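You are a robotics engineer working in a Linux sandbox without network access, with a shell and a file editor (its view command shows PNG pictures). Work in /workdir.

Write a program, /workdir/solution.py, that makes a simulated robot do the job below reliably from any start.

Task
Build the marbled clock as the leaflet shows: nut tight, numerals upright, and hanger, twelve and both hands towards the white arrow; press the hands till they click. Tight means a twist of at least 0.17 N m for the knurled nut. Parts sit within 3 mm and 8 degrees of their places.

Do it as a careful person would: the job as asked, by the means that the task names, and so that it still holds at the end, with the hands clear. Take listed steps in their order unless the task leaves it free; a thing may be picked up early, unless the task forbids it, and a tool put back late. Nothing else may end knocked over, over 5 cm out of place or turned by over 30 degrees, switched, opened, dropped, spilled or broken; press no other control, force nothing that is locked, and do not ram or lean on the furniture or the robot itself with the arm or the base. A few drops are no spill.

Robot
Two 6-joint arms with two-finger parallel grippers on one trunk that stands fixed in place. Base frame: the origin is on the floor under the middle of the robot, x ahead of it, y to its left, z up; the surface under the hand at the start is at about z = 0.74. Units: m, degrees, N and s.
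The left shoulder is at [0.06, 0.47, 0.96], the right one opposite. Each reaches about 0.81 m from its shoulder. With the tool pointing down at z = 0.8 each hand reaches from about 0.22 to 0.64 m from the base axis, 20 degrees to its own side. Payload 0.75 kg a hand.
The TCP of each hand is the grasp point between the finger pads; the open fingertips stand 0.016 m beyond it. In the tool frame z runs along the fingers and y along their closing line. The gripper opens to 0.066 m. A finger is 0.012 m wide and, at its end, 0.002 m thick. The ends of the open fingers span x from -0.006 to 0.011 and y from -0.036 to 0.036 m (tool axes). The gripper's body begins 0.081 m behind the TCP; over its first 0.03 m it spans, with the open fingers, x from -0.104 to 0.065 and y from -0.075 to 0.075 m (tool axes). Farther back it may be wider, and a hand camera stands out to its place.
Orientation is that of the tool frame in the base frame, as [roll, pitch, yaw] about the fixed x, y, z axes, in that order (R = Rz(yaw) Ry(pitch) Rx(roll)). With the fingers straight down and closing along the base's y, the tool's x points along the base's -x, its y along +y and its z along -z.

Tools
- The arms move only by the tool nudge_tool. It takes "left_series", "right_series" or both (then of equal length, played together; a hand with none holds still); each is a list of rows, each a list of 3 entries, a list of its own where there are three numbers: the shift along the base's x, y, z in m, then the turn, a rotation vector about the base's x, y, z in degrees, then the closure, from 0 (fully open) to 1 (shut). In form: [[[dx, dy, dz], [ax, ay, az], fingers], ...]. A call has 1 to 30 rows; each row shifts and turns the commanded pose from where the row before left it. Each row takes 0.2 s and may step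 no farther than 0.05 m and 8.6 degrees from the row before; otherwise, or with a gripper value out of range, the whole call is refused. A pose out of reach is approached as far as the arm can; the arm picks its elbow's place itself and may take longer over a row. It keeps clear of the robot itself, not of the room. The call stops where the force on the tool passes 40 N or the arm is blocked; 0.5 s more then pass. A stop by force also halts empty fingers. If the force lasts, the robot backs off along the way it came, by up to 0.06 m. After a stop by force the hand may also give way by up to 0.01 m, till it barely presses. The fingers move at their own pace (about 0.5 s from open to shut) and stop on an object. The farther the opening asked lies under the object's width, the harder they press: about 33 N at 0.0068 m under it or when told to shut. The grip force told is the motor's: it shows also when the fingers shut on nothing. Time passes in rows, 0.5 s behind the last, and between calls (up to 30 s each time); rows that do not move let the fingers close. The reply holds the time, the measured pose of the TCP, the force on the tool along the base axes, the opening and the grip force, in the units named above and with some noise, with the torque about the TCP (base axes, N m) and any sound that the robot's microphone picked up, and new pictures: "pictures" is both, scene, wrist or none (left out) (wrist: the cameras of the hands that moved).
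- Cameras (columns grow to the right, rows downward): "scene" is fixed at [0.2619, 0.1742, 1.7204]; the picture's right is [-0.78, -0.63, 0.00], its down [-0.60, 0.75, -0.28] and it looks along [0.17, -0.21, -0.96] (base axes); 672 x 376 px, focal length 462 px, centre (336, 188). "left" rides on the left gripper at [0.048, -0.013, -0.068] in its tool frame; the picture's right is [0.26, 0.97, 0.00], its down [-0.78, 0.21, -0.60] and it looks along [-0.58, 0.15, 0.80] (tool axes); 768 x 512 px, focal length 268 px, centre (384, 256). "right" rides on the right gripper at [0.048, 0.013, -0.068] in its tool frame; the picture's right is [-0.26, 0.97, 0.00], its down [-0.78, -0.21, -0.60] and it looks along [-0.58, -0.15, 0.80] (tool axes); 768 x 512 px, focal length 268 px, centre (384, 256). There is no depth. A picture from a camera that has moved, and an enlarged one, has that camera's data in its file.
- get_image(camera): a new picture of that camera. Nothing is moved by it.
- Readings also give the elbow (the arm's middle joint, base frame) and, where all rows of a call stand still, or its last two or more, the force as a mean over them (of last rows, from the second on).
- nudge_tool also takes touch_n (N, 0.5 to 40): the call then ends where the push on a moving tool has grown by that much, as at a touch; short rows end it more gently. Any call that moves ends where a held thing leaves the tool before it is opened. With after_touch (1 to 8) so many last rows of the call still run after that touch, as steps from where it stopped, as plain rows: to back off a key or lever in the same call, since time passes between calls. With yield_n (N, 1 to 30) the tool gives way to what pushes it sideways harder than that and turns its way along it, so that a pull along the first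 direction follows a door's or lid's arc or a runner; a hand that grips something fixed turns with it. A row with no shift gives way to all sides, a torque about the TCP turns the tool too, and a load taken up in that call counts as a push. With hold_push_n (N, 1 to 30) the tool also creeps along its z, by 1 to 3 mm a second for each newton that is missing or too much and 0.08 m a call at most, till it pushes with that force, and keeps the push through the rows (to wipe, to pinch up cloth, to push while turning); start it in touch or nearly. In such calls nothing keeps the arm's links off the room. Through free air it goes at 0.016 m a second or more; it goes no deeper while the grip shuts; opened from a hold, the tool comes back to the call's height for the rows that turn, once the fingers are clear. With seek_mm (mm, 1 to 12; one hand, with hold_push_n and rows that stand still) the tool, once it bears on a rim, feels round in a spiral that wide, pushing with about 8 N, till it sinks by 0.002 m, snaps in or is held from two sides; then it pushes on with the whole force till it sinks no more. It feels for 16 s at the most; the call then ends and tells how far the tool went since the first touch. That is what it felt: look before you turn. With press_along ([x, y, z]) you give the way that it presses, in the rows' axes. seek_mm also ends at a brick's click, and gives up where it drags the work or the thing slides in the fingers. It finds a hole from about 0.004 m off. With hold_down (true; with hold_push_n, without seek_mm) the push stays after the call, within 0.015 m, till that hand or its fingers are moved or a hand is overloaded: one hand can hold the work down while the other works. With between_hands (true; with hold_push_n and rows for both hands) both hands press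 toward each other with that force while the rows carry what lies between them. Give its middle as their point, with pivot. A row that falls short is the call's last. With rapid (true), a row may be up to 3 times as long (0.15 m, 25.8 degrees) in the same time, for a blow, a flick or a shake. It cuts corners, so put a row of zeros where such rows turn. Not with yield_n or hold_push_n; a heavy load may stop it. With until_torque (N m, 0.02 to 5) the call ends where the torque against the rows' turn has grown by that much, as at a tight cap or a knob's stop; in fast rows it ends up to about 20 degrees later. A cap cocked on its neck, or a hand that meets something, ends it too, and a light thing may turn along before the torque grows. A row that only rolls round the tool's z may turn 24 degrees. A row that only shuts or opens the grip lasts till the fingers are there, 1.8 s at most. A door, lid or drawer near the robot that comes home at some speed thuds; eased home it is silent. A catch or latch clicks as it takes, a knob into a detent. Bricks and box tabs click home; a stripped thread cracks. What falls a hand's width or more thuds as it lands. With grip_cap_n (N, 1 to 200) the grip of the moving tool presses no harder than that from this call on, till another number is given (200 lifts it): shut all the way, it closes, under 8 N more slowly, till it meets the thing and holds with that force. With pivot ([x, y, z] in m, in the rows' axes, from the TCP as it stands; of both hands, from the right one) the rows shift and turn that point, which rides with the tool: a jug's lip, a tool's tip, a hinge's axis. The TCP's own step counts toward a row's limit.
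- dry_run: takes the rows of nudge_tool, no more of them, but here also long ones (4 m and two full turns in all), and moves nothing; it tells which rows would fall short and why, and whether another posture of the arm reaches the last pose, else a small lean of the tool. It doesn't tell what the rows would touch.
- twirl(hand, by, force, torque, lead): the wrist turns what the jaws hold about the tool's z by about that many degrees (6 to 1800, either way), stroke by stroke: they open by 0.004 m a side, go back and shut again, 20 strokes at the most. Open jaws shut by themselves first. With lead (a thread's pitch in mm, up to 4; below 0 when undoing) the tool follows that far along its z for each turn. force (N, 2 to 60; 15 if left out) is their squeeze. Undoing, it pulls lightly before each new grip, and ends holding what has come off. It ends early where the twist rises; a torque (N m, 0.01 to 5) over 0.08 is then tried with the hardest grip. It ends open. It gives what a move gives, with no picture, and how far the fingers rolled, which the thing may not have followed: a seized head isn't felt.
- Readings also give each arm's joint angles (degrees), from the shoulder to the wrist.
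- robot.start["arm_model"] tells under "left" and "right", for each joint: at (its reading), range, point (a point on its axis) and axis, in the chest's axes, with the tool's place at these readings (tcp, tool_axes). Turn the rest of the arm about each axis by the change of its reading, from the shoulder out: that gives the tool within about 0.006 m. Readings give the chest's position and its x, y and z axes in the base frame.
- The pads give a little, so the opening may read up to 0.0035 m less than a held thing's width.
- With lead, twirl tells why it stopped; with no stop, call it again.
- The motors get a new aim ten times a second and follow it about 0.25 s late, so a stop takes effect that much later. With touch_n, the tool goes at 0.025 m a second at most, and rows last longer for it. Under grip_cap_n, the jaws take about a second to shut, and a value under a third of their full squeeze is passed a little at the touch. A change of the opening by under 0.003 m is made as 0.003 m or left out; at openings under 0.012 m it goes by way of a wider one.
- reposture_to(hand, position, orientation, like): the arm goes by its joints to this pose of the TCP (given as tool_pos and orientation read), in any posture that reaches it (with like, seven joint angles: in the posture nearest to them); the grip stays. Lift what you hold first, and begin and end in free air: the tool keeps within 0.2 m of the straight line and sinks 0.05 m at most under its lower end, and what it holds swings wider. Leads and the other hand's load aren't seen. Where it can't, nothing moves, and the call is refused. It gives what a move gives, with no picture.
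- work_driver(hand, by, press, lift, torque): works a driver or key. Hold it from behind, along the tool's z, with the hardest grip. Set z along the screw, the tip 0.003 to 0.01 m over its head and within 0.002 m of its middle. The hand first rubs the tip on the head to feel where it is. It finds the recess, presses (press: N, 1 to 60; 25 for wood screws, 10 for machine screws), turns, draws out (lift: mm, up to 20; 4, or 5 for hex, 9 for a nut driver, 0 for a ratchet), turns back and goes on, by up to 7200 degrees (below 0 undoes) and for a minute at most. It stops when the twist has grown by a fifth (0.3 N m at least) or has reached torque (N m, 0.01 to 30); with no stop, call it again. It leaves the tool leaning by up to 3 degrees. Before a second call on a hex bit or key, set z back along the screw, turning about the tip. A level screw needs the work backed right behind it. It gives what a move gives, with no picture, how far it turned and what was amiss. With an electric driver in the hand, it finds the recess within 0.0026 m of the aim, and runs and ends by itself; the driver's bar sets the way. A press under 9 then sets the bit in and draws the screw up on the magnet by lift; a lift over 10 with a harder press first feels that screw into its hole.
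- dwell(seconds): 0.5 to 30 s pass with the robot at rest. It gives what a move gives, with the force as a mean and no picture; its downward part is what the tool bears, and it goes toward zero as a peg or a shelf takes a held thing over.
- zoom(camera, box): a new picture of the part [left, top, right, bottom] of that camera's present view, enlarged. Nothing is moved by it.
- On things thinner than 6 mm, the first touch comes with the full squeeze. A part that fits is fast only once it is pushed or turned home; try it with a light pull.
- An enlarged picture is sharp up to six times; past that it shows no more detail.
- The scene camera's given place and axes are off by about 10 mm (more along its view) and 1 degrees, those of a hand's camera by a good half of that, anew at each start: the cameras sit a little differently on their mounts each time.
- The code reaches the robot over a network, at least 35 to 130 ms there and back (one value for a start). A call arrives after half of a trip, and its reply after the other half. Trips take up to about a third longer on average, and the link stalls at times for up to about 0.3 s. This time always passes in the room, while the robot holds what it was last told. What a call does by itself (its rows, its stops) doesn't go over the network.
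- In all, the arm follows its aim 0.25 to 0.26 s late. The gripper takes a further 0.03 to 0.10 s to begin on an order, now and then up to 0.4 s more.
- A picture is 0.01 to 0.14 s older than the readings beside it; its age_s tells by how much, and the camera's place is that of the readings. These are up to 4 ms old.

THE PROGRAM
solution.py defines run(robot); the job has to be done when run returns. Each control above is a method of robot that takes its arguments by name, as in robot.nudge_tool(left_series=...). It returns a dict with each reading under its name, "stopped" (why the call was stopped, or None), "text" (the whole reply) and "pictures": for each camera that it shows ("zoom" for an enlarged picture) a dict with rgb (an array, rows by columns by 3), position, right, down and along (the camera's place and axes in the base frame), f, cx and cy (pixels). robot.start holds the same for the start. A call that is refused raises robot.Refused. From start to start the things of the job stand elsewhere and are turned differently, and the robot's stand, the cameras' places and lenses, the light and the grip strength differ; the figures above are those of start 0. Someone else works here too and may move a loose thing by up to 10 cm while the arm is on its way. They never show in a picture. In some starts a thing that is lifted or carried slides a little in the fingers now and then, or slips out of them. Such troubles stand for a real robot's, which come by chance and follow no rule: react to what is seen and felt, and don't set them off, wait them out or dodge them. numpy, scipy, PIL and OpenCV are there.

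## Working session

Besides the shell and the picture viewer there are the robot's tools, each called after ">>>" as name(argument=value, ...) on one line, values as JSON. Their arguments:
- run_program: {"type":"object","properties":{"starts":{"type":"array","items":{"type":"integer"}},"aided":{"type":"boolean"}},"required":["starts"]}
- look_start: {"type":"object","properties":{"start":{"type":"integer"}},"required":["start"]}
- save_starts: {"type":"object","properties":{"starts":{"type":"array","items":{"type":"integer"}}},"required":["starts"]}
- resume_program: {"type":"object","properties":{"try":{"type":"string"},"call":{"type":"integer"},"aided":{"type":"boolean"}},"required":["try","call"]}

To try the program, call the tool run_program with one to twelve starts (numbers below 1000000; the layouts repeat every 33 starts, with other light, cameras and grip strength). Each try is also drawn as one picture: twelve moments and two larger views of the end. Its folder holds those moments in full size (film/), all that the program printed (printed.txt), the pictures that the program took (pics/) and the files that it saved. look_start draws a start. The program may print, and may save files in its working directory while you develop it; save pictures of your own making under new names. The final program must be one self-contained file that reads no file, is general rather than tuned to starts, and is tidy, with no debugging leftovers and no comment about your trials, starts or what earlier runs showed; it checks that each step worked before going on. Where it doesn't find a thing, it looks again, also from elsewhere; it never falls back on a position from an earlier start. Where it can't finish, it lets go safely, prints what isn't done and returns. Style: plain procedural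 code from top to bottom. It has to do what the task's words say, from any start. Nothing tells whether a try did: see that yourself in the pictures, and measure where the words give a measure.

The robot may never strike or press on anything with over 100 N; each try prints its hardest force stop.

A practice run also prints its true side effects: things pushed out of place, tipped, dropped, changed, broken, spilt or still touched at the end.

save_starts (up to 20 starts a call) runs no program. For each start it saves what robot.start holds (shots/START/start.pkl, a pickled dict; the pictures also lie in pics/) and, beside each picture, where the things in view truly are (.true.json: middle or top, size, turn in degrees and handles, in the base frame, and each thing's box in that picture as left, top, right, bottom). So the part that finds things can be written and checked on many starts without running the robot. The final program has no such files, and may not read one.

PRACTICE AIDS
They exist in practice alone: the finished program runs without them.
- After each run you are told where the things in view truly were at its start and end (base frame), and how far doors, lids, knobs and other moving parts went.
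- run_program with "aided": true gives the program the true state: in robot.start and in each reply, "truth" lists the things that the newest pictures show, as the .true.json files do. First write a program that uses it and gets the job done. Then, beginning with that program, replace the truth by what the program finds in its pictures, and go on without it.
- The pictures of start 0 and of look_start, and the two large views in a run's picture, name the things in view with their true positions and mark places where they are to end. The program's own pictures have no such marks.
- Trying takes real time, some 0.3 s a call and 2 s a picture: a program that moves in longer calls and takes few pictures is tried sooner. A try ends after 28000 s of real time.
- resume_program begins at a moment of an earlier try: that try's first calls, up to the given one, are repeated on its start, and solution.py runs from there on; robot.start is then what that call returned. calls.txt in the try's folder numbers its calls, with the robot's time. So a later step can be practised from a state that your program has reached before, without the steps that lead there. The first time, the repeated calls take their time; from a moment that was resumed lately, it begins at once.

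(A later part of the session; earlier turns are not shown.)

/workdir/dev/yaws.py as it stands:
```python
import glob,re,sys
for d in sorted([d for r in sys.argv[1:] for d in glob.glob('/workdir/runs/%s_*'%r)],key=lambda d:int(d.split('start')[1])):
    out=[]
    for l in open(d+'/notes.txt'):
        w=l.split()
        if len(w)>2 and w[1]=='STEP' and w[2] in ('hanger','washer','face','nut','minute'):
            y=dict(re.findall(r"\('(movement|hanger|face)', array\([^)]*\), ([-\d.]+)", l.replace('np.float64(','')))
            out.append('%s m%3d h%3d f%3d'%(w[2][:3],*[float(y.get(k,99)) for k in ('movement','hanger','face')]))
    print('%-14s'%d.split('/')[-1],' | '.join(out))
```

>>> run_program(starts=[13,127,129,131,100,101,103,104,105,106,119,124], aided=true)

```text
start 13: the program ran to its end; ended at 1358 s after 1101 calls; force stops 0; side effects: none; picture: runs/045_start13/film.png
truly, at the start (base frame, m): clock hanger middle [0.505, -0.085, 0.761], turned -90.0 degrees; rubber washer middle [0.505, -0.15, 0.761], turned 90.0 degrees; marbled clock face middle [0.4, 0.255, 0.786], turned -65.0 degrees; numeral twelve peg middle [0.608, -0.221, 0.748], turned -150.0 degrees; numeral three peg middle [0.294, 0.077, 0.76], turned -19.0 degrees; numeral six peg middle [0.517, 0.021, 0.76], turned -52.0 degrees; numeral nine peg middle [0.424, 0.126, 0.76], turned 89.0 degrees; knurled nut middle [0.504, 0.084, 0.756], turned -84.0 degrees; hour hand middle [0.327, 0.011, 0.756], turned -174.0 degrees; minute hand middle [0.337, -0.106, 0.757], turned -167.0 degrees; clock movement middle [0.4, 0.05, 0.78], turned -90.0 degrees; green lesson board middle [0.4, 0.05, 0.761], turned -90.0 degrees; thick pin middle [0.324, 0.435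, 0.774], turned 90.0 degrees; thin pin middle [0.286, 0.435, 0.774], turned 90.0 degrees; thick pin middle [0.365, 0.436, 0.774], turned 90.0 degrees; thin pin middle [0.366, 0.475, 0.774], turned 90.0 degrees
truly, at the end (base frame, m): marbled clock face middle [0.4, 0.051, 0.778], turned -90.0 degrees; numeral twelve peg middle [0.461, 0.051, 0.783], turned -90.0 degrees; numeral three peg middle [0.399, -0.011, 0.783], turned -90.0 degrees; numeral six peg middle [0.338, 0.051, 0.783], turned -90.0 degrees; numeral nine peg middle [0.4, 0.113, 0.783], turned -91.0 degrees; knurled nut middle [0.399, 0.051, 0.786], turned -86.0 degrees; hour hand middle [0.411, 0.051, 0.797], turned -88.0 degrees; minute hand middle [0.42, 0.051, 0.808], turned -89.0 degrees; thin pin middle [0.405, 0.476, 0.774], turned 90.0 degrees; thick pin middle [0.365, 0.436, 0.774], turned 90.0 degrees; thick pin middle [0.324, 0.435, 0.774], turned 90.0 degrees; thick pin middle [0.285, 0.474, 0.774], turned 90.0 degrees; thin pin middle [0.286, 0.435, 0.774], turned 90.0 degrees; pin block middle [0.345, 0.455, 0.753], turned -90.0 degrees; folded paint shirt middle [0.38, -0.385, 0.771], turned -89.0 degrees; clamp knob middle [0.485, 0.455, 0.749], turned 90.0 degrees
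The clock is built.

start 127: the program ran to its end; ended at 1305 s after 1048 calls; force stops 0; side effects: none; picture: runs/045_start127/film.png
truly, at the start (base frame, m): clock hanger middle [0.555, -0.085, 0.761], turned -90.0 degrees; rubber washer middle [0.555, -0.15, 0.761], turned 90.0 degrees; marbled clock face middle [0.45, 0.255, 0.786], turned -65.0 degrees; numeral twelve peg middle [0.515, -0.048, 0.76], turned 9.0 degrees; numeral three peg middle [0.422, -0.184, 0.76], turned 98.0 degrees; numeral six peg middle [0.294, -0.173, 0.76], turned -65.0 degrees; numeral nine peg middle [0.351, 0.016, 0.76], turned -169.0 degrees; knurled nut middle [0.609, -0.144, 0.756], turned 81.0 degrees; hour hand middle [0.422, -0.114, 0.756], turned 63.0 degrees; minute hand middle [0.303, 0.05, 0.757], turned -23.0 degrees; clock movement middle [0.45, 0.05, 0.78], turned -90.0 degrees; green lesson board middle [0.45, 0.05, 0.761], turned -90.0 degrees; thin pin middle [0.336, 0.435, 0.774], turned 90.0 degrees; thick pin middle [0.374, 0.436, 0.774], turned 90.0 degrees; thick pin middle [0.415, 0.436, 0.774], turned 90.0 degrees; folded paint shirt middle [0.43, -0.385, 0.771], turned -89.0 degrees
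truly, at the end (base frame, m): marbled clock face middle [0.449, 0.05, 0.778], turned -91.0 degrees; numeral twelve peg middle [0.511, 0.049, 0.783], turned -91.0 degrees; numeral three peg middle [0.448, -0.012, 0.783], turned -91.0 degrees; numeral six peg middle [0.388, 0.051, 0.783], turned -92.0 degrees; numeral nine peg middle [0.451, 0.112, 0.783], turned -92.0 degrees; knurled nut middle [0.45, 0.05, 0.786], turned 97.0 degrees; hour hand middle [0.462, 0.049, 0.797], turned -92.0 degrees; minute hand middle [0.471, 0.05, 0.808], turned -91.0 degrees; thin pin middle [0.416, 0.475, 0.774], turned 90.0 degrees; thin pin middle [0.455, 0.476, 0.774], turned 90.0 degrees; thick pin middle [0.335, 0.474, 0.774], turned 90.0 degrees; thin pin middle [0.336, 0.435, 0.774], turned 90.0 degrees; thick pin middle [0.374, 0.436, 0.774], turned 90.0 degrees; thick pin middle [0.415, 0.436, 0.774], turned 90.0 degrees; guide peg middle [0.374, 0.475, 0.765], turned 90.0 degrees; pin block middle [0.395, 0.455, 0.753], turned -90.0 degrees
The clock is built.

start 129: the program ran to its end; ended at 1272 s after 1069 calls; force stops 0; side effects: none; picture: runs/045_start129/film.png
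truly, at the start (base frame, m): clock hanger middle [0.505, -0.135, 0.761], turned -90.0 degrees; rubber washer middle [0.505, -0.2, 0.761], turned 90.0 degrees; marbled clock face middle [0.4, 0.205, 0.786], turned -65.0 degrees; numeral twelve peg middle [0.466, 0.056, 0.76], turned 126.0 degrees; numeral three peg middle [0.33, 0.017, 0.76], turned -85.0 degrees; numeral six peg middle [0.46, -0.232, 0.76], turned -34.0 degrees; numeral nine peg middle [0.312, -0.063, 0.76], turned -82.0 degrees; knurled nut middle [0.421, -0.1, 0.756], turned 52.0 degrees; hour hand middle [0.368, -0.131, 0.756], turned -174.0 degrees; minute hand middle [0.296, 0.115, 0.757], turned 123.0 degrees; clock movement middle [0.4, 0.0, 0.78], turned -90.0 degrees; green lesson board middle [0.4, 0.0, 0.761], turned -90.0 degrees; thin pin middle [0.286, 0.385, 0.774], turned 90.0 degrees; thick pin middle [0.324, 0.386, 0.774], turned 90.0 degrees; thick pin middle [0.365, 0.386, 0.774], turned 90.0 degrees; thin pin middle [0.366, 0.425, 0.774], turned 90.0 degrees
truly, at the end (base frame, m): marbled clock face middle [0.399, 0.001, 0.778], turned -88.0 degrees; numeral twelve peg middle [0.461, 0.003, 0.783], turned -88.0 degrees; numeral three peg middle [0.401, -0.061, 0.783], turned -88.0 degrees; numeral six peg middle [0.338, -0.001, 0.783], turned -88.0 degrees; numeral nine peg middle [0.397, 0.063, 0.783], turned -89.0 degrees; knurled nut middle [0.4, 0.001, 0.786], turned 75.0 degrees; hour hand middle [0.412, 0.001, 0.797], turned -90.0 degrees; minute hand middle [0.421, 0.001, 0.808], turned -89.0 degrees; thin pin middle [0.405, 0.426, 0.774], turned 90.0 degrees; thin pin middle [0.366, 0.425, 0.774], turned 90.0 degrees; thick pin middle [0.365, 0.386, 0.774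], turned 90.0 degrees; folded paint shirt middle [0.38, -0.435, 0.771], turned -89.0 degrees; guide peg middle [0.324, 0.425, 0.765], turned 90.0 degrees; thick pin middle [0.285, 0.424, 0.774], turned 90.0 degrees; thick pin middle [0.324, 0.386, 0.774], turned 90.0 degrees; thin pin middle [0.286, 0.385, 0.774], turned 90.0 degrees
The clock is built.

start 131: the program ran to its end; ended at 1538 s after 1328 calls; force stops 0; side effects: none; picture: runs/045_start131/film.png
truly, at the start (base frame, m): clock hanger middle [0.605, -0.135, 0.761], turned -90.0 degrees; rubber washer middle [0.605, -0.2, 0.761], turned 90.0 degrees; marbled clock face middle [0.5, 0.205, 0.786], turned -65.0 degrees; numeral twelve peg middle [0.447, -0.082, 0.76], turned 137.0 degrees; numeral three peg middle [0.391, 0.03, 0.76], turned 97.0 degrees; numeral six peg middle [0.599, -0.278, 0.76], turned -37.0 degrees; numeral nine peg middle [0.384, 0.14, 0.76], turned 76.0 degrees; knurled nut middle [0.383, -0.016, 0.756], turned 35.0 degrees; hour hand middle [0.435, -0.26, 0.756], turned 55.0 degrees; minute hand middle [0.601, -0.07, 0.757], turned -102.0 degrees; thin pin middle [0.386, 0.385, 0.774], turned 90.0 degrees; thick pin middle [0.424, 0.385, 0.774], turned 90.0 degrees; clock movement middle [0.5, 0.0, 0.78], turned -90.0 degrees; thick pin middle [0.465, 0.386, 0.774], turned 90.0 degrees; green lesson board middle [0.5, 0.0, 0.761], turned -90.0 degrees; thick pin middle [0.385, 0.424, 0.774], turned 90.0 degrees
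truly, at the end (base frame, m): marbled clock face middle [0.5, -0.001, 0.778], turned -90.0 degrees; numeral twelve peg middle [0.562, -0.001, 0.783], turned -90.0 degrees; numeral three peg middle [0.5, -0.062, 0.783], turned -90.0 degrees; numeral six peg middle [0.381, -0.256, 0.76], turned -33.0 degrees; numeral nine peg middle [0.384, 0.14, 0.76], turned 76.0 degrees; knurled nut middle [0.5, 0.0, 0.786], turned -19.0 degrees; hour hand middle [0.435, -0.26, 0.756], turned 55.0 degrees; minute hand middle [0.38, -0.174, 0.757], turned 0.0 degrees; thick pin middle [0.385, 0.424, 0.774], turned 90.0 degrees; thin pin middle [0.466, 0.425, 0.774], turned 90.0 degrees; thin pin middle [0.386, 0.385, 0.774], turned 90.0 degrees; guide peg middle [0.424, 0.425, 0.765], turned 90.0 degrees; thick pin middle [0.424, 0.385, 0.774], turned 90.0 degrees; thin pin middle [0.505, 0.426, 0.774], turned 90.0 degrees; folded paint shirt middle [0.48, -0.435, 0.771], turned -89.0 degrees; thick pin middle [0.465, 0.386, 0.774], turned 90.0 degrees
Not done: numeral six in its socket, numeral nine in its socket, hour hand pressed on, minute hand pressed on.

start 100: the program ran to its end; ended at 1540 s after 1241 calls; force stops 0; side effects: none; picture: runs/045_start100/film.png
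truly, at the start (base frame, m): clock hanger middle [0.555, 0.065, 0.761], turned -90.0 degrees; rubber washer middle [0.555, 0.0, 0.761], turned 90.0 degrees; marbled clock face middle [0.45, 0.405, 0.786], turned -65.0 degrees; numeral twelve peg middle [0.546, 0.241, 0.76], turned 57.0 degrees; numeral three peg middle [0.551, 0.182, 0.76], turned 39.0 degrees; numeral six peg middle [0.511, -0.062, 0.76], turned -152.0 degrees; numeral nine peg middle [0.297, -0.019, 0.76], turned 50.0 degrees; knurled nut middle [0.622, 0.077, 0.752], turned -68.0 degrees; hour hand middle [0.408, -0.068, 0.756], turned 34.0 degrees; minute hand middle [0.49, 0.289, 0.757], turned 143.0 degrees; folded paint shirt middle [0.43, -0.235, 0.771], turned -89.0 degrees; clock movement middle [0.45, 0.2, 0.78], turned -90.0 degrees; folded paint shirt middle [0.44, -0.231, 0.75], turned -91.0 degrees; green lesson board middle [0.45, 0.2, 0.761], turned -90.0 degrees; thin pin middle [0.336, 0.585, 0.774], turned 90.0 degrees; thick pin middle [0.374, 0.585, 0.774], turned 90.0 degrees
truly, at the end (base frame, m): marbled clock face middle [0.451, 0.2, 0.778], turned -89.0 degrees; numeral twelve peg middle [0.513, 0.2, 0.783], turned -91.0 degrees; numeral three peg middle [0.452, 0.138, 0.783], turned -89.0 degrees; numeral six peg middle [0.389, 0.199, 0.783], turned -91.0 degrees; numeral nine peg middle [0.451, 0.262, 0.783], turned -90.0 degrees; knurled nut middle [0.451, 0.2, 0.786], turned -64.0 degrees; hour hand middle [0.463, 0.2, 0.797], turned -90.0 degrees; minute hand middle [0.472, 0.2, 0.808], turned -90.0 degrees; thick pin middle [0.374, 0.585, 0.774], turned 90.0 degrees; thick pin middle [0.415, 0.586, 0.774], turned 90.0 degrees; pin block middle [0.395,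 0.605, 0.753], turned -90.0 degrees; clamp knob middle [0.535, 0.605, 0.749], turned 90.0 degrees; folded paint shirt middle [0.43, -0.235, 0.771], turned -89.0 degrees; folded paint shirt middle [0.44, -0.231, 0.75], turned -91.0 degrees; green lesson board middle [0.45, 0.2, 0.761], turned -90.0 degrees
The clock is built.

start 101: the program ran to its end; ended at 1509 s after 1238 calls; force stops 0; side effects: none; picture: runs/045_start101/film.png
truly, at the start (base frame, m): clock hanger middle [0.555, -0.085, 0.761], turned -90.0 degrees; rubber washer middle [0.555, -0.15, 0.761], turned 90.0 degrees; marbled clock face middle [0.45, 0.255, 0.786], turned -65.0 degrees; numeral twelve peg middle [0.422, 0.133, 0.76], turned 144.0 degrees; numeral three peg middle [0.444, -0.028, 0.76], turned -34.0 degrees; numeral six peg middle [0.541, -0.233, 0.76], turned 112.0 degrees; numeral nine peg middle [0.365, -0.117, 0.76], turned -4.0 degrees; knurled nut middle [0.324, -0.054, 0.756], turned 29.0 degrees; hour hand middle [0.427, -0.194, 0.756], turned -24.0 degrees; minute hand middle [0.63, -0.163, 0.745], turned -8.0 degrees; clock movement middle [0.45, 0.05, 0.78], turned -90.0 degrees; green lesson board middle [0.45, 0.05, 0.761], turned -90.0 degrees; folded paint shirt middle [0.43, -0.385, 0.771], turned -89.0 degrees; folded paint shirt middle [0.44, -0.38, 0.75], turned -91.0 degrees
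truly, at the end (base frame, m): marbled clock face middle [0.45, 0.049, 0.778], turned -92.0 degrees; numeral twelve peg middle [0.512, 0.047, 0.783], turned -92.0 degrees; numeral three peg middle [0.448, -0.012, 0.783], turned -92.0 degrees; numeral six peg middle [0.388, 0.051, 0.783], turned -92.0 degrees; numeral nine peg middle [0.452, 0.111, 0.783], turned -92.0 degrees; knurled nut middle [0.45, 0.049, 0.786], turned 35.0 degrees; hour hand middle [0.462, 0.049, 0.797], turned -92.0 degrees; minute hand middle [0.471, 0.049, 0.808], turned -89.0 degrees; thin pin middle [0.455, 0.476, 0.774], turned 90.0 degrees; thick pin middle [0.335, 0.474, 0.774], turned 90.0 degrees; thin pin middle [0.336, 0.435, 0.774], turned 90.0 degrees; thick pin middle [0.374, 0.436, 0.774], turned 90.0 degrees; thick pin middle [0.415, 0.436, 0.774], turned 90.0 degrees; guide peg middle [0.374, 0.475, 0.765], turned 90.0 degrees; pin block middle [0.395, 0.455, 0.753], turned -90.0 degrees; folded paint shirt middle [0.43, -0.385, 0.771], turned -89.0 degrees
The clock is built.

start 103: the program ran to its end; ended at 1240 s after 1003 calls; force stops 0; side effects: none; picture: runs/045_start103/film.png
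truly, at the start (base frame, m): clock hanger middle [0.505, -0.035, 0.761], turned -90.0 degrees; rubber washer middle [0.505, -0.1, 0.761], turned 90.0 degrees; marbled clock face middle [0.4, 0.305, 0.786], turned -65.0 degrees; numeral twelve peg middle [0.471, 0.192, 0.76], turned 140.0 degrees; numeral three peg middle [0.573, -0.192, 0.748], turned 73.0 degrees; numeral six peg middle [0.305, 0.103, 0.76], turned -120.0 degrees; numeral nine peg middle [0.554, 0.067, 0.76], turned -74.0 degrees; knurled nut middle [0.31, -0.164, 0.756], turned -160.0 degrees; hour hand middle [0.575, -0.041, 0.744], turned -157.0 degrees; minute hand middle [0.27, 0.201, 0.757], turned 20.0 degrees; clock movement middle [0.4, 0.1, 0.78], turned -90.0 degrees; green lesson board middle [0.4, 0.1, 0.761], turned -90.0 degrees; thick pin middle [0.365, 0.486, 0.774], turned 90.0 degrees; thick pin middle [0.324, 0.486, 0.774], turned 90.0 degrees; thin pin middle [0.286, 0.485, 0.774], turned 90.0 degrees; folded paint shirt middle [0.38, -0.335, 0.771], turned -89.0 degrees
truly, at the end (base frame, m): marbled clock face middle [0.401, 0.099, 0.778], turned -89.0 degrees; numeral twelve peg middle [0.463, 0.1, 0.783], turned -89.0 degrees; numeral three peg middle [0.402, 0.037, 0.783], turned -89.0 degrees; numeral six peg middle [0.339, 0.097, 0.783], turned -89.0 degrees; numeral nine peg middle [0.399, 0.16, 0.783], turned -89.0 degrees; knurled nut middle [0.4, 0.099, 0.786], turned -96.0 degrees; hour hand middle [0.412, 0.099, 0.797], turned -90.0 degrees; minute hand middle [0.421, 0.1, 0.808], turned -89.0 degrees; thin pin middle [0.366, 0.525, 0.774], turned 90.0 degrees; thin pin middle [0.405, 0.526, 0.774], turned 90.0 degrees; thick pin middle [0.365, 0.486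, 0.774], turned 90.0 degrees; thick pin middle [0.324, 0.486, 0.774], turned 90.0 degrees; thin pin middle [0.286, 0.485, 0.774], turned 90.0 degrees; guide peg middle [0.324, 0.525, 0.765], turned 90.0 degrees; thick pin middle [0.285, 0.524, 0.774], turned 90.0 degrees; pin block middle [0.345, 0.505, 0.753], turned -90.0 degrees
The clock is built.

start 104: the program ran to its end; ended at 1405 s after 1138 calls; force stops 0; side effects: none; picture: runs/045_start104/film.png
truly, at the start (base frame, m): clock hanger middle [0.555, -0.085, 0.761], turned -90.0 degrees; rubber washer middle [0.555, -0.15, 0.761], turned 90.0 degrees; marbled clock face middle [0.45, 0.255, 0.786], turned -65.0 degrees; numeral twelve peg middle [0.36, 0.132, 0.76], turned -3.0 degrees; numeral three peg middle [0.671, -0.21, 0.748], turned -166.0 degrees; numeral six peg middle [0.303, -0.034, 0.76], turned -146.0 degrees; numeral nine peg middle [0.497, -0.097, 0.76], turned -60.0 degrees; knurled nut middle [0.527, -0.233, 0.756], turned 119.0 degrees; hour hand middle [0.526, 0.039, 0.756], turned -21.0 degrees; minute hand middle [0.48, 0.117, 0.757], turned -100.0 degrees; folded paint shirt middle [0.43, -0.385, 0.771], turned -89.0 degrees; folded paint shirt middle [0.44, -0.381, 0.75], turned -91.0 degrees; clock movement middle [0.45, 0.05, 0.78], turned -90.0 degrees; green lesson board middle [0.45, 0.05, 0.761], turned -90.0 degrees; thin pin middle [0.336, 0.435, 0.774], turned 90.0 degrees; thick pin middle [0.374, 0.435, 0.774], turned 90.0 degrees
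truly, at the end (base frame, m): marbled clock face middle [0.45, 0.05, 0.778], turned -88.0 degrees; numeral twelve peg middle [0.512, 0.052, 0.783], turned -88.0 degrees; numeral three peg middle [0.452, -0.012, 0.783], turned -88.0 degrees; numeral six peg middle [0.388, 0.048, 0.783], turned -88.0 degrees; numeral nine peg middle [0.449, 0.112, 0.783], turned -88.0 degrees; knurled nut middle [0.45, 0.05, 0.786], turned -138.0 degrees; hour hand middle [0.462, 0.05, 0.797], turned -91.0 degrees; minute hand middle [0.471, 0.05, 0.808], turned -90.0 degrees; thin pin middle [0.416, 0.475, 0.774], turned 90.0 degrees; thin pin middle [0.455, 0.476, 0.774], turned 90.0 degrees; thick pin middle [0.335, 0.474, 0.774], turned 90.0 degrees; thin pin middle [0.336, 0.435, 0.774], turned 90.0 degrees; thick pin middle [0.374, 0.435, 0.774], turned 90.0 degrees; thick pin middle [0.415, 0.436, 0.774], turned 90.0 degrees; pin block middle [0.395, 0.455, 0.753], turned -90.0 degrees; folded paint shirt middle [0.43, -0.385, 0.771], turned -89.0 degrees
The clock is built.

start 105: the program ran to its end; ended at 1672 s after 1400 calls; force stops 0; side effects: none; picture: runs/045_start105/film.png
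truly, at the start (base frame, m): clock hanger middle [0.555, -0.085, 0.761], turned -90.0 degrees; rubber washer middle [0.555, -0.15, 0.761], turned 90.0 degrees; marbled clock face middle [0.45, 0.255, 0.786], turned -65.0 degrees; numeral twelve peg middle [0.368, 0.064, 0.76], turned -75.0 degrees; numeral three peg middle [0.312, 0.169, 0.76], turned -139.0 degrees; numeral six peg middle [0.577, 0.041, 0.76], turned 154.0 degrees; numeral nine peg middle [0.335, -0.043, 0.76], turned -83.0 degrees; knurled nut middle [0.387, -0.133, 0.756], turned 135.0 degrees; hour hand middle [0.617, 0.119, 0.747], turned -91.0 degrees; minute hand middle [0.421, -0.052, 0.757], turned 99.0 degrees; clock movement middle [0.45, 0.05, 0.78], turned -90.0 degrees; green lesson board middle [0.45, 0.05, 0.761], turned -90.0 degrees; thin pin middle [0.336, 0.435, 0.774], turned 90.0 degrees; thick pin middle [0.374, 0.436, 0.774], turned 90.0 degrees; thick pin middle [0.415, 0.436, 0.774], turned 90.0 degrees; thick pin middle [0.335, 0.474, 0.774], turned 90.0 degrees
truly, at the end (base frame, m): marbled clock face middle [0.451, 0.05, 0.778], turned -91.0 degrees; numeral twelve peg middle [0.513, 0.049, 0.783], turned -91.0 degrees; numeral three peg middle [0.45, -0.012, 0.783], turned -91.0 degrees; numeral six peg middle [0.389, 0.051, 0.783], turned -91.0 degrees; numeral nine peg middle [0.452, 0.112, 0.783], turned -91.0 degrees; knurled nut middle [0.45, 0.05, 0.786], turned 161.0 degrees; hour hand middle [0.33, -0.066, 0.756], turned 180.0 degrees; minute hand middle [0.33, 0.284, 0.757], turned 180.0 degrees; thin pin middle [0.416, 0.475, 0.774], turned 90.0 degrees; thin pin middle [0.455, 0.476, 0.774], turned 90.0 degrees; thin pin middle [0.336, 0.435,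 0.774], turned 90.0 degrees; thick pin middle [0.374, 0.436, 0.774], turned 90.0 degrees; thick pin middle [0.415, 0.436, 0.774], turned 90.0 degrees; pin block middle [0.395, 0.455, 0.753], turned -90.0 degrees; folded paint shirt middle [0.43, -0.385, 0.771], turned -89.0 degrees; folded paint shirt middle [0.44, -0.38, 0.75], turned -91.0 degrees
Not done: hour hand pressed on, minute hand pressed on.

start 106: the program ran to its end; ended at 1368 s after 1154 calls; force stops 0; side effects: none; picture: runs/045_start106/film.png
truly, at the start (base frame, m): clock hanger middle [0.555, -0.135, 0.761], turned -90.0 degrees; rubber washer middle [0.555, -0.2, 0.761], turned 90.0 degrees; marbled clock face middle [0.45, 0.205, 0.786], turned -65.0 degrees; numeral twelve peg middle [0.327, -0.268, 0.76], turned -71.0 degrees; numeral three peg middle [0.385, 0.021, 0.76], turned -5.0 degrees; numeral six peg middle [0.52, -0.048, 0.76], turned -19.0 degrees; numeral nine peg middle [0.44, 0.099, 0.76], turned -62.0 degrees; knurled nut middle [0.559, 0.042, 0.756], turned -52.0 degrees; hour hand middle [0.341, 0.104, 0.756], turned 65.0 degrees; minute hand middle [0.626, -0.21, 0.746], turned -92.0 degrees; thin pin middle [0.336, 0.385, 0.774], turned 90.0 degrees; thick pin middle [0.374, 0.385, 0.774], turned 90.0 degrees; thick pin middle [0.415, 0.386, 0.774], turned 90.0 degrees; thin pin middle [0.416, 0.425, 0.774], turned 90.0 degrees; thick pin middle [0.335, 0.424, 0.774], turned 90.0 degrees; thin pin middle [0.455, 0.426, 0.774], turned 90.0 degrees
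truly, at the end (base frame, m): marbled clock face middle [0.449, 0.0, 0.778], turned -87.0 degrees; numeral twelve peg middle [0.511, 0.003, 0.783], turned -87.0 degrees; numeral three peg middle [0.452, -0.062, 0.783], turned -86.0 degrees; numeral six peg middle [0.387, -0.003, 0.783], turned -87.0 degrees; numeral nine peg middle [0.446, 0.062, 0.783], turned -87.0 degrees; knurled nut middle [0.449, 0.0, 0.786], turned -63.0 degrees; hour hand middle [0.461, 0.0, 0.797], turned -88.0 degrees; minute hand middle [0.47, 0.0, 0.808], turned -89.0 degrees; thin pin middle [0.416, 0.425, 0.774], turned 90.0 degrees; thin pin middle [0.455, 0.426, 0.774], turned 90.0 degrees; thick pin middle [0.335, 0.424, 0.774], turned 90.0 degrees; guide peg middle [0.374, 0.425, 0.765], turned 90.0 degrees; thin pin middle [0.336, 0.385, 0.774], turned 90.0 degrees; thick pin middle [0.374, 0.385, 0.774], turned 90.0 degrees; folded paint shirt middle [0.43, -0.435, 0.771], turned -89.0 degrees; thick pin middle [0.415, 0.386, 0.774], turned 90.0 degrees
The clock is built.

start 119: the program ran to its end; ended at 1285 s after 1011 calls; force stops 0; side effects: none; picture: runs/045_start119/film.png
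truly, at the start (base frame, m): clock hanger middle [0.555, -0.185, 0.761], turned -90.0 degrees; rubber washer middle [0.555, -0.25, 0.761], turned 90.0 degrees; marbled clock face middle [0.45, 0.155, 0.786], turned -65.0 degrees; numeral twelve peg middle [0.291, -0.131, 0.76], turned 179.0 degrees; numeral three peg middle [0.422, -0.307, 0.76], turned -117.0 degrees; numeral six peg middle [0.261, -0.187, 0.751], turned 158.0 degrees; numeral nine peg middle [0.337, -0.021, 0.76], turned -159.0 degrees; knurled nut middle [0.373, -0.184, 0.756], turned -127.0 degrees; hour hand middle [0.638, -0.147, 0.744], turned 160.0 degrees; minute hand middle [0.312, -0.251, 0.757], turned 117.0 degrees; clock movement middle [0.45, -0.05, 0.78], turned -90.0 degrees; thin pin middle [0.336, 0.335, 0.774], turned 90.0 degrees; green lesson board middle [0.45, -0.05, 0.761], turned -90.0 degrees; thick pin middle [0.374, 0.335, 0.774], turned 90.0 degrees; thick pin middle [0.415, 0.336, 0.774], turned 90.0 degrees; thick pin middle [0.335, 0.374, 0.774], turned 90.0 degrees
truly, at the end (base frame, m): marbled clock face middle [0.449, -0.051, 0.778], turned -88.0 degrees; numeral twelve peg middle [0.51, -0.049, 0.783], turned -88.0 degrees; numeral three peg middle [0.45, -0.113, 0.783], turned -88.0 degrees; numeral six peg middle [0.387, -0.053, 0.783], turned -89.0 degrees; numeral nine peg middle [0.447, 0.011, 0.783], turned -89.0 degrees; knurled nut middle [0.449, -0.051, 0.786], turned -127.0 degrees; hour hand middle [0.461, -0.051, 0.797], turned -90.0 degrees; minute hand middle [0.47, -0.051, 0.808], turned -90.0 degrees; folded paint shirt middle [0.43, -0.485, 0.771], turned -89.0 degrees; thin pin middle [0.416, 0.375, 0.774], turned 90.0 degrees; thin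 pin middle [0.455, 0.376, 0.774], turned 90.0 degrees; thick pin middle [0.335, 0.374, 0.774], turned 90.0 degrees; guide peg middle [0.374, 0.375, 0.765], turned 90.0 degrees; folded paint shirt middle [0.44, -0.481, 0.75], turned -91.0 degrees; thin pin middle [0.336, 0.335, 0.774], turned 90.0 degrees; thick pin middle [0.374, 0.335, 0.774], turned 90.0 degrees
The clock is built.

start 124: the program ran to its end; ended at 1361 s after 1005 calls; force stops 0; side effects: none; picture: runs/045_start124/film.png
truly, at the start (base frame, m): clock hanger middle [0.555, -0.085, 0.761], turned -90.0 degrees; rubber washer middle [0.555, -0.15, 0.761], turned 90.0 degrees; marbled clock face middle [0.45, 0.255, 0.786], turned -65.0 degrees; numeral twelve peg middle [0.411, -0.022, 0.76], turned 1.0 degrees; numeral three peg middle [0.291, 0.058, 0.76], turned 63.0 degrees; numeral six peg middle [0.542, 0.011, 0.76], turned -5.0 degrees; numeral nine peg middle [0.624, -0.253, 0.748], turned 75.0 degrees; knurled nut middle [0.438, -0.219, 0.756], turned 85.0 degrees; hour hand middle [0.347, -0.139, 0.756], turned -32.0 degrees; minute hand middle [0.318, -0.008, 0.757], turned 176.0 degrees; clock movement middle [0.45, 0.05, 0.78], turned -90.0 degrees; green lesson board middle [0.45, 0.05, 0.761], turned -90.0 degrees; folded paint shirt middle [0.43, -0.385, 0.771], turned -89.0 degrees; folded paint shirt middle [0.44, -0.381, 0.75], turned -91.0 degrees; thin pin middle [0.336, 0.435, 0.774], turned 90.0 degrees
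truly, at the end (base frame, m): marbled clock face middle [0.45, 0.049, 0.778], turned -89.0 degrees; numeral twelve peg middle [0.512, 0.05, 0.783], turned -89.0 degrees; numeral three peg middle [0.452, -0.013, 0.783], turned -89.0 degrees; numeral six peg middle [0.389, 0.048, 0.783], turned -89.0 degrees; numeral nine peg middle [0.449, 0.111, 0.783], turned -89.0 degrees; knurled nut middle [0.45, 0.049, 0.786], turned 125.0 degrees; hour hand middle [0.462, 0.049, 0.797], turned -91.0 degrees; minute hand middle [0.471, 0.05, 0.808], turned -89.0 degrees; thin pin middle [0.416, 0.475, 0.774], turned 90.0 degrees; thin pin middle [0.455, 0.476, 0.774], turned 90.0 degrees; thick pin middle [0.335, 0.474, 0.774], turned 90.0 degrees; thin pin middle [0.336, 0.435, 0.774], turned 90.0 degrees; thick pin middle [0.374, 0.435, 0.774], turned 90.0 degrees; thick pin middle [0.415, 0.436, 0.774], turned 90.0 degrees; pin block middle [0.395, 0.455, 0.753], turned -90.0 degrees; folded paint shirt middle [0.43, -0.385, 0.771], turned -89.0 degrees
The clock is built.
```

```bash
cd /workdir && python3 dev/brief.py 045; python3 dev/yaws.py 045; awk '/STEP three/{f=1} f' runs/045_start131/notes.txt | grep -v "calib\| pic \| face " | cut -c1-190 | head -40
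```

```text
13 Po1:han Po1:was PPPPPo0:fac Po1:nut PPPo1:twe Po1:thr Po6:six Po2:nin Po1*:hou Po5*:min  1/0
100 Po0:han Po1:was PPPPo0:fac PPo1:nut Po0:twe Po1:thr Po0:six Po1:nin Po1*:hou Po3PPPPo0*:min  0/1
101 Po1:han Po2:was P?Po1:fac Po0:nut Po1:twe PPo1:thr Po1:six Po2:nin Po1*:hou PPPPo1*:min  2/-2
103 Po0:han Po0:was PPo10:fac Po1:nut Po3:twe ?PPo1:thr Po0:six Po3:nin Po4*:hou Po1*:min  2/1
104 Po1:han Po0RPo:was PPPo0:fac Po1:nut Po1:twe PPo1Po0:thr Po0:six PPo0:nin Po1*:hou Po0*:min  3/2
105 Po1:han Po1RPo:was PPPo0:fac Po0:nut PPo3:twe Po3:thr Po12Po0:six Po2:nin PPPPPPPDPDPP:houFAIL  1/-1
106 Po0:han Po1:was PPPPo1:fac Po2:nut Po1:twe Po1:thr Po0:six Po1:nin Po1*:hou P!PPPo8*:min  -1/3
119 Po1:han Po1:was Po1:fac Po3:nut Po1:twe Po2:thr PPo1:six Po1:nin PPPo1*:hou Po5*:min  -1/2
124 Po1:han Po1:was PPPo0:fac Po0:nut Po1:twe Po1:thr Po0:six PPo1:nin Po1*:hou Po0*:min  -2/1
127 Po2:han Po13:was PPo1:fac Po8:nut PPo0:twe Po3:thr Po1:six Po1:nin Po1*:hou Po0*:min  -1/-1
129 Po1:han Po2:was PPP?Po1:fac Po1:nut Po4:twe Po0:thr Po0:six Po0:nin Po1*:hou Po2*:min  -2/2
131 Po1:han Po1:was PPPPo1:fac Po1:nut Po0:twe PPo0:thr ?PPPPPPPPPPP:sixFAIL  -2/0
045_start13    han m  0 h  2 f 25 | was m  0 h  2 f 25 | fac m  0 h  2 f  2 | nut m -1 h  0 f  0 | min m  0 h  1 f  0
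045_start100   han m  0 h  1 f 25 | was m  0 h  1 f 25 | fac m  0 h  1 f  1 | nut m -1 h -1 f  0 | min m  0 h  0 f  1
045_start101   han m  0 h  1 f 25 | was m  0 h  0 f 25 | fac m  0 h  0 f  1 | nut m  0 h  3 f -2 | min m  0 h  2 f -2
045_start103   han m  0 h  2 f 25 | was m  0 h  2 f 25 | fac m  0 h  2 f  2 | nut m  0 h  2 f  2 | min m  0 h  2 f  1
045_start104   han m  0 h  0 f 25 | was m  0 h  1 f 25 | fac m  0 h  0 f  0 | nut m  0 h  2 f  1 | min m  0 h  3 f  2
045_start105   han m  0 h  1 f 25 | was m  0 h  0 f 25 | fac m  0 h  0 f  2 | nut m  0 h  1 f  0
045_start106   han m  0 h  1 f 25 | was m  0 h  1 f 25 | fac m  0 h  2 f  2 | nut m -1 h -2 f  2 | min m  0 h -1 f  3
045_start119   han m  0 h  1 f 25 | was m  0 h  1 f 25 | fac m  0 h  1 f  1 | nut m  0 h -1 f  2 | min m  0 h -1 f  2
045_start124   han m  0 h  2 f 25 | was m  0 h  2 f 25 | fac m  0 h  2 f  3 | nut m -1 h -2 f  2 | min m  0 h -2 f  1
045_start127   han m  0 h  1 f 25 | was m  0 h  1 f 25 | fac m  0 h  0 f  1 | nut m  0 h -1 f  0 | min m  0 h -1 f -1
045_start129   han m  0 h  0 f 25 | was m  0 h  0 f 25 | fac m  0 h  0 f  2 | nut m  0 h -2 f  2 | min m  0 h -2 f  2
045_start131   han m  0 h  1 f 25 | was m  0 h  1 f 25 | fac m  0 h  2 f  2 | nut m  0 h -1 f  1
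1122.6 STEP three True ('movement', array([  0.,   0., 780.]), -1.0, 0) ('hanger', array([  0.01,  -0.51, 770.  ]), -2.0, 0) ('face', array([  0.,  -1., 778.]), 0.0, 0) ('three', array([  0.
1122.6 CHECKPOINT three call 986
1122.6 plan six right total 0.24 lean 25.0 G [-7.82  0.   11.83] [-0. -1.  0.]
1127.6 again six [ 0. -0.  0.  0.  0.  0.] 0.0 0.0
1132.5 search six [  76.37 -248.77  805.42] tilt 90.0 outline 0.09 share 0.06 gap 42.92 0.09 -1.11
1137.3 try six [  75.1  -204.08  757.  ] 0.74
1141.8 search six [  73.21 -206.18  762.51] tilt 89.97 outline 0.96 share 0.72 gap 0.71 0.9 1.39
1141.8 plan six right total 6.78 lean -34.5 G [-10.85  -1.91   7.11] [ 0.17 -0.98  0.  ]
1151.8 again six [-0.56  0.29  0.42  0.43 -0.13  0.07] 1.0 0.8
1158.1 picked six miss [-0.88 -0.84 -0.56] opening 19.4 q [ 33.41  42.81  89.57 -46.67  22.49  56.83]
1161.1 held six [ -0.53  -0.04  -0.34   0.12  -0.25 178.88] outline 0.95 share 0.96 match 0.95 opening 19.4
1161.1 targets six direct inf staged inf True
1180.8 search six [-125.75 -256.86  762.5 ] tilt 90.0 outline 0.75 share 0.5 gap 1.04 0.81 1.23
1180.8 plan six right total 4.82 lean -34.98 G [-11.02   0.     7.11] [-0. -1.  0.]
1187.4 again six [-0.46 -0.17  0.27 -0.17 -0.38 -0.02] 0.94 0.86
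1196.2 picked six miss [-0.19  0.14 -0.47] opening 19.6 q [ 50.37  36.58 102.23 -33.86  63.59 148.39]
1199.2 held six [ -0.05   0.04  -0.     0.19  -0.06 148.99] outline 0.82 share 0.88 match 0.96 opening 19.6
1199.2 targets six direct inf staged inf True
1215.1 search six [-120.91 -256.18  762.48] tilt 90.01 outline 0.95 share 0.56 gap 0.83 0.8 1.35
1215.1 plan six right total 5.32 lean -34.92 G [-11.02   0.     7.11] [-0. -1.  0.]
1221.5 again six [-0.46  0.28  0.18  0.13 -0.21 -0.04] 0.96 0.76
1230.5 picked six miss [ 0.11  0.45 -0.08] opening 19.6 q [ 50.33  36.62 102.39 -35.29  62.8  149.92]
1233.5 held six [  0.15   0.03   0.1    0.11  -0.3  151.01] outline 0.82 share 0.84 match 0.96 opening 19.6
1233.5 targets six direct inf staged inf True
1248.5 search six [-119.   -254.33  762.49] tilt 90.01 outline 0.91 share 0.58 gap 1.28 0.82 1.36
1248.5 plan six right total 5.01 lean -34.98 G [-11.02   0.     7.11] [-0. -1.  0.]
1254.8 again six [-0.82  0.25  0.08  0.12 -0.36  0.07] 0.96 0.82
1263.5 picked six miss [ 0.14 -1.43 -0.67] opening 19.4 q [ 49.13  38.88  97.15 -30.64  67.92 142.51]
1266.5 held six [  0.45   0.04  -0.14   0.48   0.09 144.59] outline 0.84 share 0.92 match 0.96 opening 19.4
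1266.5 targets six direct inf staged inf True
1281.5 search six [-120.11 -254.29  762.49] tilt 90.01 outline 0.96 share 0.63 gap 1.2 0.82 1.4
1281.5 plan six right total 6.01 lean -34.97 G [-11.02   0.     7.11] [-0. -1.  0.]
1287.6 again six [-0.48  0.01  0.01 -0.03 -0.32 -0.03] 0.96 0.79
1295.4 picked six miss [0.84 0.76 0.76] opening 19.4 q [ 49.16  38.8   97.98 -31.12  67.17 142.32]
1298.4 held six [ -0.24   0.06   0.2    0.24  -0.42 145.37] outline 0.8 share 0.91 match 0.95 opening 19.6
1298.4 targets six direct inf staged inf True
1313.9 search six [-121.8  -254.77  762.5 ] tilt 90.01 outline 0.96 share 0.63 gap 1.51 0.79 1.39
1313.9 plan six right total 5.61 lean -34.99 G [-11.02   0.     7.11] [-0. -1.  0.]
1320.7 again six [-0.71 -0.03 -0.04  0.1  -0.27 -0.05] 0.94 0.87
1329.3 picked six miss [ 0.52 -1.09  0.56] opening 19.4 q [ 50.23  37.29 101.   -33.65  64.02 147.66]
```

```bash
cd /workdir && awk '/STEP nine/{f=1} f' runs/045_start105/notes.txt | grep -v "calib\| pic \| face " | cut -c1-190 | head -50; grep "hour" runs/045_start105/notes.txt | grep -v " pic " | head -30 | cut -c1-190
```

```text
1215.0 STEP nine True ('movement', array([  0.,   0., 780.]), -1.0, 0) ('hanger', array([  0.  ,  -0.24, 770.  ]), 1.0, 0) ('face', array([  1.,   0., 778.]), -1.0, 0) ('nine', array([  2., 
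1215.0 CHECKPOINT nine call 1079
1246.9 cover six [0.84 0.   0.87 0.85]
1246.9 cover twelve [0.   0.87 0.9  0.  ]
1246.9 cover nine [0.89 0.   0.91 0.82]
1246.9 cover three [0.95 0.49 0.   0.99]
1246.9 plan hour right total inf lean 10.04 G [  4.45   0.   -13.27] [ 0. -1. -0.]
1246.9 plan hour right total inf lean 10.04 G [  4.45   0.   -13.27] [ 0. -1. -0.]
1246.9 plan hour left total 74.41 lean 40.0 G [ 6.62 17.35 -1.94] [-0.2  -0.03 -0.98]
1263.4 again hour [-0.21 -0.28 -0.64  0.14  0.9   0.25] 0.3 0.74
1272.1 picked hour miss [-0.73 -1.22 -2.29] opening 7.5 q [ 24.24  65.68  46.02  40.33  51.23 100.69]
1275.0 targets hour direct inf staged 66.44 False
1296.5 search hour [-117.95   99.39  761.39] tilt 90.01 outline 0.82 share 0.69 gap 2.42 0.77 1.12
1296.5 plan hour right total inf lean 9.13 G [  4.45   0.   -13.27] [ 0. -1. -0.]
1296.5 plan hour left total 34.89 lean -33.93 G [-4.22 10.18 10.11] [-0.92 -0.38  0.  ]
1312.7 again hour [-0.58 -0.14  0.58  0.53  1.56  1.34] 0.93 0.82
1318.0 picked hour miss [-1.   -0.01 -3.29] opening 14.7 q [  41.52   54.13   67.88   15.66   91.89 -131.14]
1320.9 targets hour direct 3.36 staged 72.93 False
1345.6 search hour [-121.18 -105.69  760.57] tilt 89.99 outline 0.7 share 0.78 gap 0.68 0.86 1.17
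1345.6 plan hour right total inf lean 7.39 G [  4.45   0.   -13.27] [ 0. -1. -0.]
1345.6 plan hour left total 33.99 lean -33.62 G [-4.22 10.18 10.11] [-0.92 -0.38  0.  ]
1353.0 again hour [ 0.06  0.8  -0.65  0.41  0.35  0.03] 0.92 0.84
1359.7 picked hour miss [ 0.7   1.22 -3.49] opening 14.7 q [ 75.76  51.7   72.65 -51.29  46.56 118.24]
1362.5 targets hour direct 3.36 staged 73.9 False
1377.3 search hour [-119.09 -105.1   760.75] tilt 89.99 outline 0.73 share 0.77 gap 0.55 0.87 1.18
1377.3 plan hour right total inf lean 7.77 G [  4.45   0.   -13.27] [ 0. -1. -0.]
1377.3 plan hour right total 34.35 lean -33.69 G [-4.22 10.18 10.11] [-0.92 -0.38  0.  ]
1393.3 again hour [-0.9   0.45 -1.29  0.33  0.7   0.55] 0.94 0.88
1399.3 picked hour miss [ 0.65 -1.3  -2.77] opening 14.7 q [ 69.53  43.28  90.45 -46.53  57.4   91.85]
1402.2 targets hour direct inf staged 73.67 False
1423.1 search hour [-120.14 -254.93  763.7 ] tilt 89.76 outline 0.79 share 0.7 gap 3.15 0.53 1.06
1423.1 plan hour right total inf lean 7.31 G [  4.45   0.   -13.27] [ 0. -1. -0.]
1423.1 plan hour right total 34.93 lean -33.38 G [-4.22 10.18 10.11] [-0.92 -0.38  0.  ]
1428.9 again hour [-0.19 -1.94  0.94  0.81  0.82 -0.18] 0.89 0.88
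1433.5 picked hour miss [-0.6  -2.48 -2.86] opening 14.7 q [ 61.42  27.81 125.35 -67.02  43.81 113.44]
1436.4 targets hour direct inf staged 73.91 False
1450.3 search hour [-119.06 -255.24  762.73] tilt 90.11 outline 0.78 share 0.69 gap 2.1 0.51 1.07
1450.3 plan hour right total inf lean 7.52 G [  4.45   0.   -13.27] [ 0. -1. -0.]
1450.3 plan hour right total 34.38 lean -33.76 G [-4.22 10.18 10.11] [-0.92 -0.38  0.  ]
1456.1 again hour [ 0.13 -0.87  0.84  0.38  0.39  0.08] 0.89 0.84
1462.3 picked hour miss [-0.2  -1.96 -2.61] opening 14.7 q [ 61.47  28.53 123.71 -63.76  45.33 112.07]
1465.1 targets hour direct inf staged 73.84 False
1479.0 search hour [-119.   -254.83  762.56] tilt 89.94 outline 0.73 share 0.71 gap 1.83 0.56 1.08
1479.0 plan hour right total inf lean 7.73 G [  4.45   0.   -13.27] [ 0. -1. -0.]
1479.0 plan hour right total 34.34 lean -33.63 G [-4.22 10.18 10.11] [-0.92 -0.38  0.  ]
1485.0 again hour [-0.54 -1.11  0.75  0.52  0.78  0.27] 0.95 0.85
1491.5 picked hour miss [ 0.14 -2.09 -2.7 ] opening 14.7 q [ 61.66  29.   122.27 -60.89  46.84 111.47]
1494.4 targets hour direct inf staged 73.69 False
1508.5 search hour [-118.19 -252.75  763.26] tilt 89.95 outline 0.72 share 0.67 gap 2.68 0.55 1.01
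1508.5 plan hour right total inf lean 7.41 G [  4.45   0.   -13.27] [ 0. -1. -0.]
 177.0 try hour [ 41.17 155.94 757.  ] 0.5
 188.8 search hour [ 22.04 146.94 794.16] tilt 90.0 outline 0.24 share 0.31 gap 0.0 0.34 0.45
 188.8 try hour [164.29  59.84 757.  ] 0.56
 195.4 search hour [166.98  57.77 749.81] tilt 89.97 outline 0.9 share 0.73 gap -1.43 0.9 1.27
 360.6 cover hour [0.   0.86 0.81 0.  ]
1246.9 plan hour right total inf lean 10.04 G [  4.45   0.   -13.27] [ 0. -1. -0.]
1246.9 plan hour right total inf lean 10.04 G [  4.45   0.   -13.27] [ 0. -1. -0.]
1246.9 plan hour left total 74.41 lean 40.0 G [ 6.62 17.35 -1.94] [-0.2  -0.03 -0.98]
1263.4 again hour [-0.21 -0.28 -0.64  0.14  0.9   0.25] 0.3 0.74
1272.1 picked hour miss [-0.73 -1.22 -2.29] opening 7.5 q [ 24.24  65.68  46.02  40.33  51.23 100.69]
1275.0 targets hour direct inf staged 66.44 False
1296.5 search hour [-117.95   99.39  761.39] tilt 90.01 outline 0.82 share 0.69 gap 2.42 0.77 1.12
1296.5 plan hour right total inf lean 9.13 G [  4.45   0.   -13.27] [ 0. -1. -0.]
1296.5 plan hour left total 34.89 lean -33.93 G [-4.22 10.18 10.11] [-0.92 -0.38  0.  ]
1312.7 again hour [-0.58 -0.14  0.58  0.53  1.56  1.34] 0.93 0.82
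1318.0 picked hour miss [-1.   -0.01 -3.29] opening 14.7 q [  41.52   54.13   67.88   15.66   91.89 -131.14]
1320.9 targets hour direct 3.36 staged 72.93 False
1345.6 search hour [-121.18 -105.69  760.57] tilt 89.99 outline 0.7 share 0.78 gap 0.68 0.86 1.17
1345.6 plan hour right total inf lean 7.39 G [  4.45   0.   -13.27] [ 0. -1. -0.]
1345.6 plan hour left total 33.99 lean -33.62 G [-4.22 10.18 10.11] [-0.92 -0.38  0.  ]
1353.0 again hour [ 0.06  0.8  -0.65  0.41  0.35  0.03] 0.92 0.84
1359.7 picked hour miss [ 0.7   1.22 -3.49] opening 14.7 q [ 75.76  51.7   72.65 -51.29  46.56 118.24]
1362.5 targets hour direct 3.36 staged 73.9 False
1377.3 search hour [-119.09 -105.1   760.75] tilt 89.99 outline 0.73 share 0.77 gap 0.55 0.87 1.18
1377.3 plan hour right total inf lean 7.77 G [  4.45   0.   -13.27] [ 0. -1. -0.]
1377.3 plan hour right total 34.35 lean -33.69 G [-4.22 10.18 10.11] [-0.92 -0.38  0.  ]
1393.3 again hour [-0.9   0.45 -1.29  0.33  0.7   0.55] 0.94 0.88
1399.3 picked hour miss [ 0.65 -1.3  -2.77] opening 14.7 q [ 69.53  43.28  90.45 -46.53  57.4   91.85]
1402.2 targets hour direct inf staged 73.67 False
1423.1 search hour [-120.14 -254.93  763.7 ] tilt 89.76 outline 0.79 share 0.7 gap 3.15 0.53 1.06
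```

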